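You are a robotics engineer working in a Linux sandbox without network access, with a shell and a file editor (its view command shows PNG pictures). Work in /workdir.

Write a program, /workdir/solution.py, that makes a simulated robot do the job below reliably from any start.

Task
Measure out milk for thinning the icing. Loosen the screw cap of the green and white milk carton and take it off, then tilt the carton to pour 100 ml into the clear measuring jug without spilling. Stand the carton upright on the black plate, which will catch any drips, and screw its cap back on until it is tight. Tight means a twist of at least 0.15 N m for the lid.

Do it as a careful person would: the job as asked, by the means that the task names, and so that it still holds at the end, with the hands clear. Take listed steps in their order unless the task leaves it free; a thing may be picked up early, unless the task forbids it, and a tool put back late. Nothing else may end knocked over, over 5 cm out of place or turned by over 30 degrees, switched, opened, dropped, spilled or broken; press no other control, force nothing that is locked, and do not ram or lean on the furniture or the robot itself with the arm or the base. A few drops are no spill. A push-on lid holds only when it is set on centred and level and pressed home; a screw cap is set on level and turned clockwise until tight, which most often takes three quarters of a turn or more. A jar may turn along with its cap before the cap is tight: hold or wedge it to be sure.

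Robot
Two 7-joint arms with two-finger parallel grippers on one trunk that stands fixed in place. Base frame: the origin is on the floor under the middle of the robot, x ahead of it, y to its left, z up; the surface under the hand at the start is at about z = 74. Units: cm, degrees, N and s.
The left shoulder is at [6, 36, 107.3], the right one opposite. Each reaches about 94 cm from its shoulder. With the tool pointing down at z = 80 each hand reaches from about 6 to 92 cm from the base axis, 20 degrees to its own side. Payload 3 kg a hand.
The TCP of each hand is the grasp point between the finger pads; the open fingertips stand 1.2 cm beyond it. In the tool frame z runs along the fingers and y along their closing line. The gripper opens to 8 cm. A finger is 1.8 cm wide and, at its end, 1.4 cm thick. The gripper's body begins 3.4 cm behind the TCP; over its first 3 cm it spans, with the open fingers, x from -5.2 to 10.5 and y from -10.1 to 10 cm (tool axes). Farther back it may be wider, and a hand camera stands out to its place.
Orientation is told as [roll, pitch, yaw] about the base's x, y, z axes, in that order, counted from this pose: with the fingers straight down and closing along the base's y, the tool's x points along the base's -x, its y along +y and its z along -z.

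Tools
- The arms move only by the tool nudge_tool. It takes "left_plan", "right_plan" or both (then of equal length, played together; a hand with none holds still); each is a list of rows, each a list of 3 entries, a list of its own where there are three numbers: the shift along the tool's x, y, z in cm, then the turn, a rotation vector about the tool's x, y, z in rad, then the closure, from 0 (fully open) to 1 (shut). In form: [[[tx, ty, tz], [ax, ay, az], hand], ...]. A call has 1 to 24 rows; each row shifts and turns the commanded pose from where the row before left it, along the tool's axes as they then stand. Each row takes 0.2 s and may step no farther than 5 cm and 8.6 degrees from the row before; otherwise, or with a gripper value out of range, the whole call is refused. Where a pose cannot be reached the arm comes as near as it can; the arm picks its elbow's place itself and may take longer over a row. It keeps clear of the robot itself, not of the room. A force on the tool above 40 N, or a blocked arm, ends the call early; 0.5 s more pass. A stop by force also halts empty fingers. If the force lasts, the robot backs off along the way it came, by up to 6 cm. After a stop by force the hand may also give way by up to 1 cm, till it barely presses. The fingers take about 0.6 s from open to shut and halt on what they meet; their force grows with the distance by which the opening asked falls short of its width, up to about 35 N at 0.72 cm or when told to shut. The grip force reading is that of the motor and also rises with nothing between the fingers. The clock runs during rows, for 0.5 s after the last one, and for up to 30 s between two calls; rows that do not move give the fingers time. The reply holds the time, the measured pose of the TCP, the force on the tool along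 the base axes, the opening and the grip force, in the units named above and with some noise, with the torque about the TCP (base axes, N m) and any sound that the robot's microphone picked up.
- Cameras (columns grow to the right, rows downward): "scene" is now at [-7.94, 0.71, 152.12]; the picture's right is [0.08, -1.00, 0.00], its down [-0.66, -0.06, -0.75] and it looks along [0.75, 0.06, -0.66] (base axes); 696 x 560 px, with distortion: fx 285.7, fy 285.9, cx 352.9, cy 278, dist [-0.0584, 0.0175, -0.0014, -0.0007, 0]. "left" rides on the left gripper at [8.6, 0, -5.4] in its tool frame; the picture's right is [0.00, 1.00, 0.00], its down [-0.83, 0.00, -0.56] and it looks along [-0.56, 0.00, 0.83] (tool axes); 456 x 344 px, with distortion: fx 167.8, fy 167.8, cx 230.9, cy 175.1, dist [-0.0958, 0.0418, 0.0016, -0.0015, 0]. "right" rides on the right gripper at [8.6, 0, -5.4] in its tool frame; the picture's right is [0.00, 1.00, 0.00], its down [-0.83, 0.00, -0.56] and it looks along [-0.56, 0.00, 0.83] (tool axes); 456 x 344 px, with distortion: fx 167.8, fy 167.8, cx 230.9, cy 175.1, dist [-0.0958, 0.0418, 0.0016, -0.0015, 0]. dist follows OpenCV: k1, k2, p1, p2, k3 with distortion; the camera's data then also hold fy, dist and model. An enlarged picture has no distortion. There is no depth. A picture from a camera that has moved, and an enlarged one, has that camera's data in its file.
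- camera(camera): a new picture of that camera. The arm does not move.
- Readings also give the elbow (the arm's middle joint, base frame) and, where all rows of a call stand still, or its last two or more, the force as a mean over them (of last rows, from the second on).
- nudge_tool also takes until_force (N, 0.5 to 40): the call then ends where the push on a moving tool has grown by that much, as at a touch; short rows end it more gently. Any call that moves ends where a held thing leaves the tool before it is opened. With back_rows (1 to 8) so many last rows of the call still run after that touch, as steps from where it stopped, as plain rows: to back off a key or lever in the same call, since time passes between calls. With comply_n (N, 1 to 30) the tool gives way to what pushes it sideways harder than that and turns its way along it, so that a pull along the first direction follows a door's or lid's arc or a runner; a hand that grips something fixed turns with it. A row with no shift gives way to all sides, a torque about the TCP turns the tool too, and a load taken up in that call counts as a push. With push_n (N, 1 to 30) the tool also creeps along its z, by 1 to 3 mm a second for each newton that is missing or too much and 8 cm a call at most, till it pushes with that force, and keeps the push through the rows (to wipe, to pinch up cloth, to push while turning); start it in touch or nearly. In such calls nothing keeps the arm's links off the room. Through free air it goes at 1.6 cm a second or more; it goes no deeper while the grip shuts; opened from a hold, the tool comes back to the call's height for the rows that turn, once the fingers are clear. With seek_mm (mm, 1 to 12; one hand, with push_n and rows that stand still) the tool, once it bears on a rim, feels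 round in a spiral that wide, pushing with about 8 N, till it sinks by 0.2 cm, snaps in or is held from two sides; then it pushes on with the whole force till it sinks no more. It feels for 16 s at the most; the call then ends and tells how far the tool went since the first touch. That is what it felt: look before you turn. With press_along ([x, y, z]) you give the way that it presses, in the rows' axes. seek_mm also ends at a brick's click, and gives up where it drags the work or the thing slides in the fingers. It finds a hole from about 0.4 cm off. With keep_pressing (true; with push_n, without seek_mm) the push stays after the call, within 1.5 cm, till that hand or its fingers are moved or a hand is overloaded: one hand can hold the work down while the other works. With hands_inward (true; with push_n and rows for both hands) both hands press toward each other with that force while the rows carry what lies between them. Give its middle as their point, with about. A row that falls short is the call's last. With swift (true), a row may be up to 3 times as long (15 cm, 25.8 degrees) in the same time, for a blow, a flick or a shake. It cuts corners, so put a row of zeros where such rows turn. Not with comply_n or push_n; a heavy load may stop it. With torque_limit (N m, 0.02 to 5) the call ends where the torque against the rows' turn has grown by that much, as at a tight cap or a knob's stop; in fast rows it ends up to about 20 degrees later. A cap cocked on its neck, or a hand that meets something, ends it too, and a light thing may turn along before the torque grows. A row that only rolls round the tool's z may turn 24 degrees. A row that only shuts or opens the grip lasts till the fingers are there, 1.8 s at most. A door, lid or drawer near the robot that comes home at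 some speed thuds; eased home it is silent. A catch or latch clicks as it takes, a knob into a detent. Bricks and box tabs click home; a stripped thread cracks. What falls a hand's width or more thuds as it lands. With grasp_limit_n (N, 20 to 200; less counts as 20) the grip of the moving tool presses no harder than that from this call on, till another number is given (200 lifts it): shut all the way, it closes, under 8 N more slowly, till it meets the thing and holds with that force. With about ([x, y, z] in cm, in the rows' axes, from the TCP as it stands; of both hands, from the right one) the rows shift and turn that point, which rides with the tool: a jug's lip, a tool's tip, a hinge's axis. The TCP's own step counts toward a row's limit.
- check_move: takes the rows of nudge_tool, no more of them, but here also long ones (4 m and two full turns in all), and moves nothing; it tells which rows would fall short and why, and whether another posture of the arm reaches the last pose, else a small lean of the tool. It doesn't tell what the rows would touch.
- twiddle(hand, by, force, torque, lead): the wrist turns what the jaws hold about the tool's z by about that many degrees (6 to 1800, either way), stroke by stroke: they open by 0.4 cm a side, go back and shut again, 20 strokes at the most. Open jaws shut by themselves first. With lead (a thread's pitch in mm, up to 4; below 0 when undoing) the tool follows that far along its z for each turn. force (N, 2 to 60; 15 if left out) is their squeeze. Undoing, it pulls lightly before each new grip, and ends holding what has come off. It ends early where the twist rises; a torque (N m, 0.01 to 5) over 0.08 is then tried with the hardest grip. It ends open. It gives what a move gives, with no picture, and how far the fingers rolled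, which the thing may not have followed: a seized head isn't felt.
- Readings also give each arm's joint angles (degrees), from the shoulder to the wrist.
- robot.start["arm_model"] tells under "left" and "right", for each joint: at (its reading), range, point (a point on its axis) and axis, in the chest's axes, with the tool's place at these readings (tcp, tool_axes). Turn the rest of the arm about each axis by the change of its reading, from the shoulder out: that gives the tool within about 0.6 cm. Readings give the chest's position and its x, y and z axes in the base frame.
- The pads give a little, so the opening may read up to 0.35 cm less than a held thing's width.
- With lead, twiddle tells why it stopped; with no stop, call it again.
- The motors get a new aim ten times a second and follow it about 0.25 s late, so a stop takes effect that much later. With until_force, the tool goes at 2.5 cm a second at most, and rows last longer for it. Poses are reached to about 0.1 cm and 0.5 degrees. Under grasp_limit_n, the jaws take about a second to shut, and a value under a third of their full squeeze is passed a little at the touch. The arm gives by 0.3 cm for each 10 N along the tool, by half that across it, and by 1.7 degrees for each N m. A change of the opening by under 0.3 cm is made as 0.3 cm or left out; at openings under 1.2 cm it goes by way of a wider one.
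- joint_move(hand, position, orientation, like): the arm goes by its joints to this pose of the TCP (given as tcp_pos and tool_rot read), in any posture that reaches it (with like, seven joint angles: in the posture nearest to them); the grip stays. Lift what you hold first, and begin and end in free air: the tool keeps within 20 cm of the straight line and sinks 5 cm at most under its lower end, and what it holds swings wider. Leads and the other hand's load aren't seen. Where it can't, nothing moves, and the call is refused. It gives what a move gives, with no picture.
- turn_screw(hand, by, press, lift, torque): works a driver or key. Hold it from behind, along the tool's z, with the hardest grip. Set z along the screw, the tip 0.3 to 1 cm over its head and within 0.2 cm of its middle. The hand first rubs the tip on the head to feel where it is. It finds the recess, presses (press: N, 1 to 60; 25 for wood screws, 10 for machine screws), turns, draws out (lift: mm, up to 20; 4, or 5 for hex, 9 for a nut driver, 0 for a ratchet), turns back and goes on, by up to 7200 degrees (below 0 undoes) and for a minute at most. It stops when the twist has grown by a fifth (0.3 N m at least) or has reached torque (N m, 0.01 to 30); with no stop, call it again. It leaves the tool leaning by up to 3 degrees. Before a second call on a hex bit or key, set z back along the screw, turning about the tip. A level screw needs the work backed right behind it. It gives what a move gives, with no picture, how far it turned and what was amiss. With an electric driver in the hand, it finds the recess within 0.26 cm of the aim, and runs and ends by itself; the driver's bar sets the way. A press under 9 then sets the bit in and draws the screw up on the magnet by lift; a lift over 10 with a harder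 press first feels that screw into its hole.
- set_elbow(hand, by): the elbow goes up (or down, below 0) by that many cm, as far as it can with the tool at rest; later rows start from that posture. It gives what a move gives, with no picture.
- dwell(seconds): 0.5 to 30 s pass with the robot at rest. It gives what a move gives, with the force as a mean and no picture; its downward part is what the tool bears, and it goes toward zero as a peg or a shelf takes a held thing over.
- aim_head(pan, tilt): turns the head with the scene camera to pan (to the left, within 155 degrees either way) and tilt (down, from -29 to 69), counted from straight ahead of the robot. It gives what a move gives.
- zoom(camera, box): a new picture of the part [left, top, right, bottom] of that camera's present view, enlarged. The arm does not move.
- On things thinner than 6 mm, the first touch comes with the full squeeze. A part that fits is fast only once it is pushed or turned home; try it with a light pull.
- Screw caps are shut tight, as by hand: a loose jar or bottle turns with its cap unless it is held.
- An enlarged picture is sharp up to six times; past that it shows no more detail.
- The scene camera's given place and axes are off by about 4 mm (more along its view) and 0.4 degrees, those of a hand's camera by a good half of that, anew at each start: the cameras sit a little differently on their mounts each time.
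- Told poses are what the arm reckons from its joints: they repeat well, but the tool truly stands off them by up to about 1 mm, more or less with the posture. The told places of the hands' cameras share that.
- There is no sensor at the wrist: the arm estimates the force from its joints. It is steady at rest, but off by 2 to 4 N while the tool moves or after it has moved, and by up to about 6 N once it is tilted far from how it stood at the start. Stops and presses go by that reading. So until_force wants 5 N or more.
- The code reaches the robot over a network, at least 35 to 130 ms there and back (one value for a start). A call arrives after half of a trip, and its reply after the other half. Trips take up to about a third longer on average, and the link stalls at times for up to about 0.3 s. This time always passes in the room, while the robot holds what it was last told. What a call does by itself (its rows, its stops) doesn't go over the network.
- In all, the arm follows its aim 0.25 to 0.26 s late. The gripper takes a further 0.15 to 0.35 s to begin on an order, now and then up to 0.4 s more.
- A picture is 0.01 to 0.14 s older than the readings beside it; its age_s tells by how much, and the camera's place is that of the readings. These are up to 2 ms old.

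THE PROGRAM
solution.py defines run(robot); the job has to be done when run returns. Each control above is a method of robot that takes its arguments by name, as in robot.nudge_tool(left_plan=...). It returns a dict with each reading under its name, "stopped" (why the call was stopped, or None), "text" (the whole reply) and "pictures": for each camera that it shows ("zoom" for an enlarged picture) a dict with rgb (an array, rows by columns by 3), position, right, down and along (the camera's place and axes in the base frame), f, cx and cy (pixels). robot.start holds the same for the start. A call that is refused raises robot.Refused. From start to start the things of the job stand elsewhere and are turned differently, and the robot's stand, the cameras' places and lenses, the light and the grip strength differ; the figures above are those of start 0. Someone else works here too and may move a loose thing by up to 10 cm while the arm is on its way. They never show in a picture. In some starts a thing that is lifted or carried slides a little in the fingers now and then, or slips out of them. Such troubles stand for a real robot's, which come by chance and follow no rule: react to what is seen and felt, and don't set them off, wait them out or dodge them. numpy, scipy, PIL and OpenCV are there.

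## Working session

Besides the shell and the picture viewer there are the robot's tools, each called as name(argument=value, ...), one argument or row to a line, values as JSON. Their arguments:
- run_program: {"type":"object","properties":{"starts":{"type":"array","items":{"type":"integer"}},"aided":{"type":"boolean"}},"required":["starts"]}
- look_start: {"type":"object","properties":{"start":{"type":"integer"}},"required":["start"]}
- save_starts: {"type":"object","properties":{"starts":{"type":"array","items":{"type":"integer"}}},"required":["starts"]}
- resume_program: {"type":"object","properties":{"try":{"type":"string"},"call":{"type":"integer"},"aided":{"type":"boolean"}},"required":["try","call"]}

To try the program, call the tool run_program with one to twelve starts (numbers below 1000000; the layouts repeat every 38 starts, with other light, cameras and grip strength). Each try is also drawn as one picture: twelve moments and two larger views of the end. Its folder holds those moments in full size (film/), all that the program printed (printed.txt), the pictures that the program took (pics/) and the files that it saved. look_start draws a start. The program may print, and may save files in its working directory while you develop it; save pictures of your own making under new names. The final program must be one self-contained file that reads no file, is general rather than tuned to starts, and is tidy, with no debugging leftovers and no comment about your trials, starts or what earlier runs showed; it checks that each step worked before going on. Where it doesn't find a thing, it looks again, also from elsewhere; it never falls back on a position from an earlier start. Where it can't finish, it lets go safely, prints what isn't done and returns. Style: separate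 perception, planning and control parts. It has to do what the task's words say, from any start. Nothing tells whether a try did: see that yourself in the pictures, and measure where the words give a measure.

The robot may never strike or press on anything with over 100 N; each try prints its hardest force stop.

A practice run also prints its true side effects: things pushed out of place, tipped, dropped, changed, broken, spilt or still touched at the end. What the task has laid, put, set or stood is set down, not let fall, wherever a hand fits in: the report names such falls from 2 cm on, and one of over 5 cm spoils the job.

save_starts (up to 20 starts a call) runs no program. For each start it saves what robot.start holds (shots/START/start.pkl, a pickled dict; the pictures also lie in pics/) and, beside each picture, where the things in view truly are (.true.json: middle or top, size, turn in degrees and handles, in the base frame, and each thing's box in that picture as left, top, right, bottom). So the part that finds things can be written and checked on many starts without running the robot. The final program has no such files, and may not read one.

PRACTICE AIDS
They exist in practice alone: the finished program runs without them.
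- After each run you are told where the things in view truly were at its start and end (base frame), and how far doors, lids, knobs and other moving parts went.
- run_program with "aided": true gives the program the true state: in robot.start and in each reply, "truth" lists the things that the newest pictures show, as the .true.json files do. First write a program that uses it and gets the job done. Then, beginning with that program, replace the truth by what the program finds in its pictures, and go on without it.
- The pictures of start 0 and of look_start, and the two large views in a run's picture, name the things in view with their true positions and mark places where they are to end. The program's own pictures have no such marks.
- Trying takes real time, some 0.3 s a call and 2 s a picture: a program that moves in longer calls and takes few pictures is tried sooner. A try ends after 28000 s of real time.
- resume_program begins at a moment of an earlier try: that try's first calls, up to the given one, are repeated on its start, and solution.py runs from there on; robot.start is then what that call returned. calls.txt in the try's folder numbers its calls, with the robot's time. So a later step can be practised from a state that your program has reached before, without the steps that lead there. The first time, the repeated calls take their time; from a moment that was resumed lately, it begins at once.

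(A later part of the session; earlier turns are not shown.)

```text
                                                                                                                                                                                                                                                                                                                                                                                                                                                                                                                                                                                                                                                                                                                                                                                                                                                                                                                                                                                                                                                                                                                                                                                                                                                                                                                                                                                                                                                                                                                                                                                                                                                                                                                                                                                                                                                                                                                                                                                                                                                                                                                                                                                    .
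END ['screw the cap on tight'] 98 ml at 84.5 425.5

start 134: the program ran to its end; ended at 561 s after 364 calls; force stops 0; side effects: none; picture: runs/025_start134/film.png
truly, at the start (base frame, cm): milk carton middle [62.6, -6.4, 85.6], turned 5.0 degrees; measuring jug middle [57.5, -39.6, 81.2], turned -172.0 degrees; side plate middle [60.8, 16.2, 75.0], turned 164.0 degrees; lid middle [62.6, -6.4, 97.1], turned 5.0 degrees
truly, at the end (base frame, cm): milk carton middle [60.9, 17.0, 86.3], turned 0.0 degrees; measuring jug middle [57.5, -39.6, 81.2], turned -172.0 degrees; side plate middle [60.9, 16.2, 75.0], turned 164.0 degrees; lid middle [60.9, 17.0, 97.7], turned 13.0 degrees; teaspoon middle [63.0, 33.5, 74.7], turned -180.0 degrees; teaspoon middle [61.2, 37.1, 74.7], turned 178.0 degrees
 93   19  -35  109 -100   60  -49] F [3.1, 1.6, 0.0] M [-0.33, 0.03, -0.24] o 7.99 
 560.7 look_at_carton True Carton(foot=array([60.97, 17.11, 74.6 ]), yaw=-0.4072089371020107) TRUE milk [60.9, 17.0] y0 t0 z[74.6, 97.9]
 560.7 look_at_plate Plate(foot=array([61.01, 16.88, 74.  ])) same True TRUE side [60.9, 16.2] y164 t0 z[74.0, 76.0]
 560.7 stands_on_plate True
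DONE
                                                                                                                                                                                                                                                                                                                                                                                                                                                                                                                                                                                                                                                                                                                                                                                                                                                                                                                                                                                                                                                                                                                                                                                                                                                                                                                                                                                                                                                                                                                                                                                                                                                                                                                                                                                                                                                                                                                                                                                                                                                                                                                                                                                    .
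END [] 98 ml at 88.3 560.7

start 135: the program ran to its end; ended at 510 s after 329 calls; force stops 0; side effects: none; picture: runs/025_start135/film.png
truly, at the start (base frame, cm): milk carton middle [50.4, -2.8, 85.6], turned -143.0 degrees; measuring jug middle [66.1, -27.8, 81.2], turned -179.0 degrees; side plate middle [54.0, 18.9, 75.0], turned 10.0 degrees; lid middle [50.4, -2.8, 97.1], turned -144.0 degrees
truly, at the end (base frame, cm): milk carton middle [54.4, 18.5, 86.3], turned -175.0 degrees; measuring jug middle [66.1, -27.8, 81.2], turned -179.0 degrees; side plate middle [54.0, 18.9, 75.0], turned 9.0 degrees; lid middle [54.4, 18.5, 97.7], turned -157.0 degrees; lid middle [56.0, 55.5, 80.6], turned 90.0 degrees; teaspoon middle [56.2, 37.1, 74.7], turned 178.0 degrees; teaspoon middle [58.0, 33.5, 74.7], turned -180.0 degrees; teaspoon middle [58.4, 40.7, 74.7], turned 176.0 degrees
[54.41, 18.58, 74.6 ]), yaw=5.3396321114732395) TRUE milk [54.4, 18.5] y-175 t0 z[74.6, 97.9]
    nudge_tool 509.3 left [53.96, 35.39, 117.73] q [  7 -15  -8 120   5  75 -92] F [-0.5, 2.1, 2.3] M [-0.45, 0.04, 0.13] o 8.0 
 509.3 look_at_plate Plate(foot=array([53.9 , 18.53, 74.  ])) same True TRUE side [54.0, 18.9] y9 t0 z[74.0, 76.0]
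 509.3 stands_on_plate True
DONE
                                                                                                                                                                                                                                                                                                                                                                                                                                                                                                                                                                                                                                                                                                                                                                                                                                                                                                                                                                                                                                                                                                                                                                                                                                                                                                                                                                                                                                                                                                                                                                                                                                                                                                                                                                                                                                                                                                                                                                                                                                                                                                                                                                                    .
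END [] 98 ml at 85.5 509.3

start 137: the program ran to its end; ended at 416 s after 304 calls; force stops 0; side effects: none; picture: runs/025_start137/film.png
truly, at the start (base frame, cm): milk carton middle [63.8, -9.2, 85.6], turned 1.0 degrees; measuring jug middle [68.1, -32.1, 81.2], turned -16.0 degrees; side plate middle [72.0, 20.2, 75.0], turned -178.0 degrees; lid middle [63.8, -9.2, 97.1], turned 1.0 degrees
truly, at the end (base frame, cm): milk carton middle [71.6, 20.5, 86.3], turned 5.0 degrees; measuring jug middle [68.1, -32.1, 81.2], turned -16.0 degrees; side plate middle [72.0, 20.2, 75.0], turned -178.0 degrees
 M [-0.13, -0.43, 0.16] o 7.96 
    joint_move 416.4 left [32.96, 50.01, 119.95] q [-23 -47  -3 140  -2  86 -25] F [-0.3, 0.4, -0.6] M [-0.13, -0.26, -0.02] o 7.96 
 416.4 search_cap None None [0.] TRUE lid [71.2, 43.1] y154 t180 z[74.0, 75.1]
!! pick_cap Trouble('the cap was not found')
Not done: screw the cap on tight (the cap was not found)
                                                                                                                                                                                                                                                                                                                                                                                                                                                                                                                                                                                                                                                                                                                                                                                                                                                                                                                                                                                                                                                                                                                                                                                                                                                                                                                                                                                                                                                 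                                                                                                                                                                                                                                                                                                                                                                                                                                                                                                                                                                                                                                                                                                                                   .
END ['screw the cap on tight'] 100 ml at 87.0 416.4

start 138: the program ran to its end; ended at 436 s after 306 calls; force stops 0; side effects: none; picture: runs/025_start138/film.png
truly, at the start (base frame, cm): milk carton middle [54.4, 4.9, 85.6], turned 76.0 degrees; measuring jug middle [62.2, -28.7, 81.2], turned -5.0 degrees; side plate middle [64.0, 24.0, 75.0], turned 90.0 degrees; lid middle [54.4, 4.9, 97.1], turned 76.0 degrees; teaspoon middle [58.0, 38.5, 74.7], turned -180.0 degrees; teaspoon middle [56.2, 42.1, 74.7], turned 178.0 degrees; teaspoon middle [58.4, 45.7, 74.7], turned 176.0 degrees
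truly, at the end (base frame, cm): milk carton middle [65.9, 25.9, 86.3], turned 92.0 degrees; measuring jug middle [62.2, -28.7, 81.2], turned -5.0 degrees; side plate middle [65.5, 24.8, 75.0], turned 93.0 degrees; lid middle [65.9, 25.9, 97.7], turned 141.0 degrees; teaspoon middle [58.0, 38.5, 74.7], turned -180.0 degrees; teaspoon middle [56.2, 42.1, 74.7], turned 178.0 degrees; teaspoon middle [58.4, 45.7, 74.7], turned 176.0 degrees
[  67   32   -9   87 -103   60  -57] F [0.5, 1.4, 2.0] M [0.09, 0.25, -0.03] o 7.96 
 436.1 look_at_carton True Carton(foot=array([65.71, 25.85, 74.6 ]), yaw=2.0390364857631247) TRUE milk [65.9, 25.9] y92 t0 z[74.6, 97.9]
 436.1 look_at_plate Plate(foot=array([65.54, 25.31, 74.  ])) same True TRUE side [65.5, 24.8] y93 t0 z[74.0, 76.0]
 436.1 stands_on_plate True
DONE
                                                                                                                                                                                                                                                                                                                                                                                                                                                                                                                                                                                                                                                                                                                                                                                                                                                                                                                                                                                                                                                                                                                                                                                                                                                                                                                                                                                                                                                                                                                                                                                                                                                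                                                                                                                                                                                                                                                                                                                                                                                                                                                                                                                                    .
END [] 98 ml at 84.5 436.1

start 82: the program ran to its end; ended at 454 s after 294 calls; force stops 0; side effects: none; picture: runs/025_start82/film.png
truly, at the start (base frame, cm): milk carton middle [56.1, -10.5, 85.6], turned -66.0 degrees; measuring jug middle [62.5, -32.8, 81.2], turned 27.0 degrees; side plate middle [60.2, 14.7, 75.0], turned -93.0 degrees; lid middle [56.1, -10.5, 97.1], turned -66.0 degrees
truly, at the end (base frame, cm): milk carton middle [60.9, 14.6, 86.3], turned -1.0 degrees; measuring jug middle [62.5, -32.8, 81.2], turned 27.0 degrees; side plate middle [60.3, 14.7, 75.0], turned -93.0 degrees; lid middle [60.9, 14.6, 97.7], turned -117.0 degrees; teaspoon middle [58.7, 28.6, 74.7], turned 179.0 degrees; teaspoon middle [56.2, 32.1, 74.7], turned 178.0 degrees
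2   17  -45  114 -101   58  -47] F [-1.6, 1.4, -0.4] M [-0.07, -0.08, -0.08] o 7.94 
 453.3 look_at_carton True Carton(foot=array([60.95, 14.63, 74.6 ]), yaw=89.19374628396659) TRUE milk [60.9, 14.6] y-1 t0 z[74.6, 97.9]
 453.3 look_at_plate Plate(foot=array([60.51, 14.75, 74.  ])) same True TRUE side [60.3, 14.7] y-93 t0 z[74.0, 76.0]
 453.3 stands_on_plate True
DONE
                                                                                                                                                                                                                                                                                                                                                                                                                                                                                                                                                                                                                                                                                                                                                                                                                                                                                                                                                                                                                                                                                                                                                                                                                                                                                                                                                                                                                                                                                                                                                                                                                                                                                                                                                                                                                                                                                                                                                                                                                                                                                                             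                                                                       .
END [] 97 ml at 81.5 453.3
```

```bash
cd /workdir; ls; wc -l src/*; ls runs | tail -15; cat dev/build.sh; cat runs/025_start126/printed.txt | cut -c1-220 | sed 's/  */ /g' | head -120
```

```text
__pycache__
dev
pics
runs
shots
solution.py
src
start0
tmp
   195 src/a_head.py
   520 src/b_see.py
   527 src/c_plan.py
   786 src/d_act.py
  2028 total
024_start22
024_start82
024_start9
025_start114
025_start115
025_start126
025_start128
025_start130
025_start131
025_start133
025_start134
025_start135
025_start137
025_start138
025_start82
#!/bin/bash
# build.sh [extra dev files...]; with no argument the clean program
cd /workdir
if [ $# = 0 ]; then cat src/a_head.py src/b_see.py src/c_plan.py src/d_act.py | grep -v '# DBG$' > solution.py
else cat src/a_head.py src/b_see.py src/c_plan.py src/d_act.py > solution.py; fi
for f in "$@"; do cat dev/$f.py >> solution.py; done
python3 -m py_compile solution.py && wc -l solution.py
 nudge_tool 3.8 left [47.91, 18.1, 121.57] q [ 19 -28 1 130 12 63 -38] F [1.6, 0.5, -2.3] M [0.07, 0.24, -0.09] o 7.99 
 nudge_tool 5.7 right [50.24, -29.51, 120.1] q [ 9 -26 -2 128 3 69 -22] F [1.9, 1.8, 0.9] M [-0.38, 0.42, -0.16] o 7.99 
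 . find_jug Jug(foot=array([ 70., -32., 74.]), handle=0.0) [0.67 0.45]
 5.7 survey Carton(foot=array([60.42, -1.96, 74. ]), yaw=51.15413384528421) Jug(foot=array([ 70.19, -32.18, 74. ]), handle=-118.0) Plate(foot=array([76.22, 17.99, 74. ])) TRUE milk [60.5, -1.8] y-38 t0 z[74.0, 97.3
FAULT None
 joint_move 9.5 left [32.98, 49.99, 120.0] q [-23 -46 -3 140 -2 86 -25] F [2.0, -0.9, -2.6] M [0.21, 0.2, 0.04] o 7.99 
 9.5 pour_with_gauge side 1 heading -10 detour 0.0
 joint_move 13.6 right [53.01, 4.06, 113.99] q [ 74 20 -15 106 -81 94 -55] F [2.4, 3.2, -0.8] M [-0.13, -0.07, -0.58] o 7.99 
 nudge_tool 14.7 right [53.02, 4.01, 113.99] q [ 74 20 -15 106 -81 94 -55] F [2.2, 3.1, -0.8] M [-0.15, -0.05, -0.57] o 7.99 
 14.7 look_at_carton True Carton(foot=array([60.54, -1.86, 74. ]), yaw=51.29947732702968) TRUE milk [60.5, -1.8] y-38 t0 z[74.0, 97.3]
 nudge_tool 16.5 right [53.12, 4.05, 103.59] q [ 72 29 -14 107 -79 92 -45] F [2.7, 4.5, 0.3] M [-0.14, 0.01, -0.7] o 7.99 
 16.5 look_at_carton True Carton(foot=array([60.51, -1.87, 74. ]), yaw=51.5426105642422) TRUE milk [60.5, -1.8] y-38 t0 z[74.0, 97.3]
 nudge_tool 17.9 right [53.11, 4.05, 103.63] q [ 72 29 -14 107 -79 92 -45] F [2.9, 4.3, 0.4] M [-0.12, 0.02, -0.67] o 7.99 
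 nudge_tool 21.1 right [53.06, 4.07, 82.5] q [ 70 55 -12 96 -75 87 -31] F [2.1, 4.8, 0.6] M [-0.17, 0.0, -0.78] o 7.99 
 . fit_face [60.46 -1.78 74. ] [1.02 0.45]
 nudge_tool 23.5 right [55.74, 2.0, 82.47] q [ 68 55 -14 97 -77 85 -30] F [1.3, 4.3, -0.5] M [-0.38, 0.02, -0.76] o 7.99 
 . fit_face [60.61 -1.9 74. ] [1.12 0.45]
 nudge_tool 26.8 right [59.95, -1.45, 82.52] q [ 65 55 -16 98 -80 80 -30] F [0.8, 4.5, -0.6] M [-0.3, 0.01, -0.74] o 7.99 
 nudge_tool 28.8 right [60.69, -1.94, 82.55] q [ 64 55 -16 97 -80 80 -30] F [-0.5, 7.3, 0.2] M [-0.24, 0.08, -0.84] o 7.99 
 nudge_tool 30.4 right [60.7, -1.99, 82.55] q [ 64 55 -16 97 -80 80 -30] F [-0.92, 5.95, -0.09] M [-0.28, 0.05, -0.83] o 6.84 
 30.4 close_in Carton(foot=array([60.77, -2.03, 74. ]), yaw=np.float64(-38.45738943575779)) h8.5 -> True 6.84 TRUE milk [60.7, -1.9] y-39 t0 z[74.0, 97.3]
 nudge_tool 35.1 left [60.86, -2.08, 103.7] q [ 4 27 37 92 -18 67 21] F [2.1, 0.3, -1.7] M [0.03, 0.33, -0.1] o 7.99 
 nudge_tool 39.2 left [60.75, -1.98, 103.55] q [ -8 33 54 92 -28 69 -74] F [2.0, 1.0, -2.4] M [0.1, 0.25, -0.02] o 7.99 
 39.2 find_neck Carton(foot=array([60.84, -2.06, 74. ]), yaw=np.float64(-38.45738943575779)) TRUE milk [60.8, -1.9] y-39 t0 z[74.0, 97.3]; lid [60.8, -1.9] y-39 t0 z[96.5, 97.6]
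 . neck_shown 0.31 [1.12 0.45]
 nudge_tool 42.0 left [60.86, -2.08, 97.72] q [ -7 37 51 96 -31 63 -72] F [2.9, 0.2, -0.8] M [0.1, 0.32, -0.01] o 7.99 
 nudge_tool 43.8 left [60.91, -2.05, 97.74] q [ -7 37 51 96 -31 63 -72] F [1.73, 0.79, -0.39] M [0.07, 0.36, -0.01] o 2.63 
 twiddle 73.6 left [60.88, -1.88, 98.63] q [ 24 26 12 97 -6 58 103] F [2.4, 0.8, -3.3] M [0.1, 0.32, -0.07] o 2.63 ['fingers rolled: -371.0', 'strokes: 4', 'stopped: it has come off its thread and is still held']
 nudge_tool 76.4 left [60.88, -1.89, 103.51] q [ 24 23 12 93 -5 64 103] F [1.7, -0.8, -2.2] M [0.24, 0.11, -0.1] o 2.63 
 nudge_tool 81.0 left [60.9, -1.88, 103.5] q [ 11 25 28 93 -12 65 -15] F [0.8, 0.0, -0.9] M [0.23, 0.02, 0.0] o 2.63 
 81.0 unscrew None None [1.12 0.45] TRUE lid [60.8, -1.8] y-149 t1 z[102.3, 103.5]
 nudge_tool 86.6 left [54.0, 25.41, 103.96] q [ -10 -8 22 132 4 55 -111] F [2.2, -1.0, -2.4] M [0.21, -0.01, -0.19] o 2.63 
 nudge_tool 91.0 left [52.91, 28.99, 75.97] q [ -6 27 12 139 -20 15 -106] F [0.4, 1.0, -2.6] M [0.07, 0.09, 0.03] o 2.63 
 nudge_tool 93.2 left [52.97, 28.99, 75.28] q [ -5 28 10 139 -21 14 -105] F [0.6, 0.7, -1.6] M [0.08, 0.22, -0.09] o 2.63 ["stopped in row 8 (left hand): the force on the tool changed by as much as was asked;
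 nudge_tool 94.0 left [52.97, 28.98, 75.64] q [ -6 28 11 139 -21 15 -105] F [0.9, 0.3, -2.1] M [0.12, 0.3, -0.21] o 2.63 
 nudge_tool 95.6 left [52.98, 28.99, 75.64] q [ -6 28 11 139 -20 15 -105] F [0.87, 0.25, -2.14] M [0.11, 0.3, -0.2] o 4.93 
 nudge_tool 98.1 left [52.98, 29.0, 81.26] q [ -11 18 17 141 -15 21 -109] F [0.5, 0.4, -1.0] M [0.06, 0.17, -0.16] o 4.93 
 nudge_tool 99.7 left [52.99, 29.0, 81.25] q [ -11 19 17 141 -15 22 -109] F [0.29, 0.49, -0.84] M [0.11, 0.2, -0.14] o 7.99 
 99.7 look_at_cap True (array([52.99, 28.87, 74.55]), array([0., 0., 1.])) [0.02] TRUE lid [52.9, 29.1] y139 t0 z[74.0, 75.1]
 nudge_tool 102.7 left [52.82, 29.05, 114.05] q [ -13 -16 19 125 5 71 -124] F [0.3, -0.6, -0.6] M [0.19, 0.12, -0.04] o 7.99 
 102.7 put_cap_down None (array([52.99, 28.87, 74.55]), array([0., 0., 1.])) [0.02] TRUE lid [52.9, 29.1] y139 t0 z[74.0, 75.1]
 joint_move 105.8 left [32.99, 50.02, 119.99] q [-23 -47 -3 140 -2 86 -25] F [1.9, -0.1, -0.8] M [0.26, 0.18, -0.07] o 7.99 
 . find_jug None [0.31 0.24]
 nudge_tool 110.6 left [59.24, -6.37, 119.98] q [ 10 12 30 92 5 60 -30] F [1.3, -0.7, -1.3] M [0.25, 0.16, -0.08] o 7.99 
 . find_jug None [0.48 0.26]
 joint_move 113.1 left [33.0, 50.02, 119.98] q [-23 -46 -3 140 -2 86 -25] F [2.8, 0.4, -3.0] M [0.29, 0.34, -0.06] o 7.99 
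 nudge_tool 117.8 left [50.64, -11.93, 119.98] q [ 2 7 48 100 -7 55 4] F [0.8, -0.2, -1.0] M [0.16, 0.19, -0.07] o 7.99 
 . find_jug None [0.52 0.28]
 joint_move 120.3 left [32.97, 49.98, 119.96] q [-23 -47 -3 140 -2 86 -25] F [1.5, -0.6, -3.1] M [0.4, 0.2, -0.04] o 7.99 
 nudge_tool 124.7 left [71.38, 7.68, 121.4] q [ 10 25 9 68 24 80 -77] F [1.4, -0.3, -1.2] M [0.16, 0.1, -0.05] o 7.99 
 . find_jug None [0.51 0.23]
 joint_move 127.6 left [33.01, 49.99, 120.0] q [-22 -47 -4 140 -3 86 -24] F [2.5, 0.5, -2.0] M [0.13, 0.21, -0.02] o 7.99 
 nudge_tool 131.9 left [71.26, 7.64, 121.21] q [ 10 25 8 69 24 80 -77] F [1.6, 1.5, -2.6] M [-0.18, 0.14, -0.19] o 7.99 
 . find_jug None [0.32 0.23]
 131.9 look_at_jug None same False [0.32 0.23] TRUE meas [69.6, -33.4] y-112 t0 z[74.0, 88.5]
 131.9 pour_with_gauge side 1 heading -10 detour 0.0
 joint_move 135.7 left [32.94, 49.99, 119.99] q [-23 -47 -3 140 -2 86 -25] F [0.8, -0.5, -2.2] M [0.31, 0.27, -0.08] o 7.99 
 nudge_tool 137.7 right [65.35, -4.25, 86.99] q [ 62 48 -21 104 -94 70 -27] F [1.0, 4.8, -11.0] M [-0.36, -0.07, -0.83] o 6.84 
 137.7 check_hold foot [-8.5 -0. 0. ] change 0.00 tilt 0.0 TRUE milk [65.4, -4.2] y-29 t0 z[78.4, 101.7]
 nudge_tool 139.8 right [73.82, -8.35, 87.05] q [ 56 50 -28 103 -123 55 -12] F [0.2, 5.1, -8.5] M [-0.15, -0.1, -0.74] o 6.84 
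 139.8 check_hold foot [-8.5 -0. 0. ] change 0.00 tilt 0.0 TRUE milk [73.9, -8.3] y-11 t0 z[78.5, 101.8]
 . find_jug None [0.12 0.08]
 nudge_tool 145.0 left [58.89, 7.02, 88.27] q [ 26 22 -3 125 100 41 -139] F [1.9, 1.1, -0.7] M [0.0, -0.02, -0.2] o 7.99 
 nudge_tool 146.3 right [73.3, -11.29, 86.99] q [ 56 48 -29 107 -126 56 -9] F [2.1, 6.2, -10.4] M [-0.19, -0.2, -0.9] o 6.84 
 146.3 check_hold foot [-8.5 -0. 0. ] change 0.00 tilt 0.0 TRUE milk [73.4, -11.2] y-11 t0 z[78.4, 101.8]
 nudge_tool 148.2 right [73.1, -12.35, 87.2] q [ 53 46 -27 109 -128 56 6] F [0.8, 5.4, -8.7] M [-0.11, 0.04, -0.85] o 6.84 
 148.2 check_hold foot [-8.5 -0. 0. ] change 0.00 tilt 15.0 TRUE milk [73.0, -13.0] y-10 t15 z[78.1, 102.4]
 nudge_tool 150.1 right [72.71, -13.99, 87.67] q [ 51 44 -26 111 -131 58 22] F [2.3, 5.1, -10.1] M [-0.27, -0.05, -0.85] o 6.84 
 150.1 check_hold foot [-8.5 -0. 0. ] change 0.00 tilt 30.0 TRUE milk [72.5, -15.4] y-10 t30 z[78.6, 102.2]
 nudge_tool 152.0 right [72.32, -16.84, 88.63] q [ 50 41 -26 115 -134 59 38] F [1.6, 5.7, -9.8] M [-0.21, 0.09, -0.87] o 6.84 
 152.0 check_hold foot [-8.5 -0. 0. ] change 0.00 tilt 45.0 TRUE milk [72.0, -18.9] y-11 t45 z[80.1, 101.6]
 152.0 __init__ gauge contrast 0.48 shift [0.07 0.02 0.11]
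 nudge_tool 155.2 right [71.94, -18.4, 89.74] q [ 48 38 -25 118 -137 60 50] F [1.1, 5.3, -9.5] M [-0.34, -0.17, -0.85] o 6.84 
 155.2 check_hold foot [-8.5 -0. 0. ] change 0.00 tilt 56.4 TRUE milk [71.5, -20.8] y-11 t56 z[82.2, 100.8]
 156.8 read 0.0 ml tilt 56.37 Fz -9.67
 nudge_tool 159.5 right [71.77, -19.38, 91.06] q [ 46 35 -25 120 -138 60 56] F [2.1, 5.8, -8.6] M [-0.16, 0.04, -0.85] o 6.84 
 159.5 check_hold foot [-8.5 -0. 0. ] change 0.00 tilt 63.4 TRUE milk [71.3, -22.0] y-11 t63 z[84.1, 100.8]
 161.2 read 0.0 ml tilt 63.38 Fz -8.83
 nudge_tool 163.8 right [71.77, -19.5, 91.45] q [ 45 34 -24 120 -139 60 60] F [0.5, 4.3, -8.8] M [0.01, -0.06, -0.61] o 6.84 
 163.8 check_hold foot [-8.5 -0. 0. ] change 0.00 tilt 68.1 TRUE milk [71.3, -22.2] y-11 t68 z[85.1, 100.3]
 165.5 read 0.0 ml tilt 68.07 Fz -8.97
 167.2 read 0.0 ml tilt 68.07 Fz -8.96
 nudge_tool 169.9 right [71.78, -19.33, 91.85] q [ 45 33 -24 120 -139 60 64] F [1.3, 4.4, -9.1] M [-0.05, -0.1, -0.85] o 6.84 
 169.9 check_hold foot [-8.5 -0. 0. ] change 0.00 tilt 71.4 TRUE milk [71.3, -22.1] y-10 t71 z[85.9, 99.9]
 171.6 read 0.0 ml tilt 71.38 Fz -9.1
 173.2 read 0.0 ml tilt 71.38 Fz -9.08
 nudge_tool 175.7 right [71.76, -19.29, 91.99] q [ 45 33 -23 120 -139 60 66] F [0.7, 4.8, -9.6] M [-0.01, -0.06, -0.9] o 6.84 
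 175.7 check_hold foot [-8.5 -0. 0. ] change 0.00 tilt 73.8 TRUE milk [71.3, -22.1] y-11 t74 z[86.3, 99.4]
 177.4 read 0.0 ml tilt 73.85 Fz -9.42
 179.1 read 0.0 ml tilt 73.85 Fz -9.44
 nudge_tool 180.9 right [71.81, -19.09, 92.17] q [ 44 33 -23 120 -139 60 67] F [1.5, 5.2, -10.6] M [-0.11, -0.12, -0.94] o 6.84 
 180.9 check_hold foot [-8.5 -0. 0. ] change 0.00 tilt 75.7 TRUE milk [71.3, -21.9] y-11 t75 z[86.7, 99.3]
 182.6 read 0.0 ml tilt 75.74 Fz -10.53
 184.3 read 0.0 ml tilt 75.74 Fz -10.57
 nudge_tool 186.4 right [71.9, -19.06, 92.36] q [ 44 33 -23 120 -139 59 68] F [1.5, 4.5, -10.3] M [-0.22, -0.2, -0.73] o 6.84 
 186.4 check_hold foot [-8.5 -0. 0. ] change 0.00 tilt 77.2 TRUE milk [71.4, -21.9] y-10 t77 z[87.1, 99.1]
 188.1 read 0.0 ml tilt 77.24 Fz -10.25
 189.7 read 0.0 ml tilt 77.24 Fz -10.22
 nudge_tool 191.6 right [71.85, -19.07, 92.39] q [ 44 32 -22 120 -139 60 69] F [2.2, 5.1, -9.8] M [-0.12, -0.03, -0.75] o 6.84 
 191.6 check_hold foot [-8.5 -0. 0. ] change 0.00 tilt 78.5 TRUE milk [71.4, -21.9] y-10 t78 z[87.3, 98.8]
 193.3 read 0.0 ml tilt 78.47 Fz -9.96
 195.1 read 0.0 ml tilt 78.47 Fz -9.94
 nudge_tool 196.7 right [71.88, -18.99, 92.48] q [ 44 32 -22 120 -139 60 70] F [1.6, 4.7, -9.8] M [-0.01, -0.16, -0.76] o 6.84 
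 196.7 check_hold foot [-8.5 -0. 0. ] change 0.00 tilt 79.5 TRUE milk [71.4, -21.9] y-11 t79 z[87.5, 98.6]
 198.4 read 0.0 ml tilt 79.49 Fz -9.95
 200.1 read 0.0 ml tilt 79.49 Fz -9.94
 nudge_tool 201.8 right [71.87, -18.97, 92.52] q [ 44 32 -22 120 -139 60 71] F [1.9, 6.0, -9.3] M [0.04, -0.1, -0.8] o 6.84 
 201.8 check_hold foot [-8.5 -0. 0. ] change 0.00 tilt 80.5 TRUE milk [71.3, -21.9] y-11 t81 z[87.7, 98.4]
 203.4 read 0.0 ml tilt 80.49 Fz -9.5
 205.1 read 0.0 ml tilt 80.49 Fz -9.5
 nudge_tool 206.8 right [71.91, -18.96, 92.74] q [ 43 32 -22 120 -140 60 72] F [1.3, 5.7, -9.6] M [0.04, -0.11, -0.79] o 6.84 
 206.8 check_hold foot [-8.5 -0. 0. ] change 0.00 tilt 81.5 TRUE milk [71.4, -21.9] y-10 t81 z[88.0, 98.5]
 208.5 read 0.0 ml tilt 81.49 Fz -9.48
 210.1 read 0.0 ml tilt 81.49 Fz -9.52
 nudge_tool 212.0 right [71.82, -18.89, 92.84] q [ 43 32 -22 120 -139 60 72] F [1.1, 4.3, -9.4] M [-0.02, -0.02, -0.73] o 6.84 
 212.0 check_hold foot [-8.5 -0. 0. ] change 0.00 tilt 82.5 TRUE milk [71.3, -21.8] y-11 t82 z[88.3, 98.3]
 213.7 read 0.0 ml tilt 82.50 Fz -9.33
 215.3 read 0.0 ml tilt 82.50 Fz -9.31
 nudge_tool 217.0 right [71.87, -19.0, 92.93] q [ 43 31 -22 120 -139 60 74] F [1.1, 5.2, -9.6] M [0.13, -0.16, -0.79] o 6.84 
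 217.0 check_hold foot [-8.5 -0. 0. ] change 0.00 tilt 83.5 TRUE milk [71.3, -21.9] y-11 t84 z[88.6, 98.1]
```

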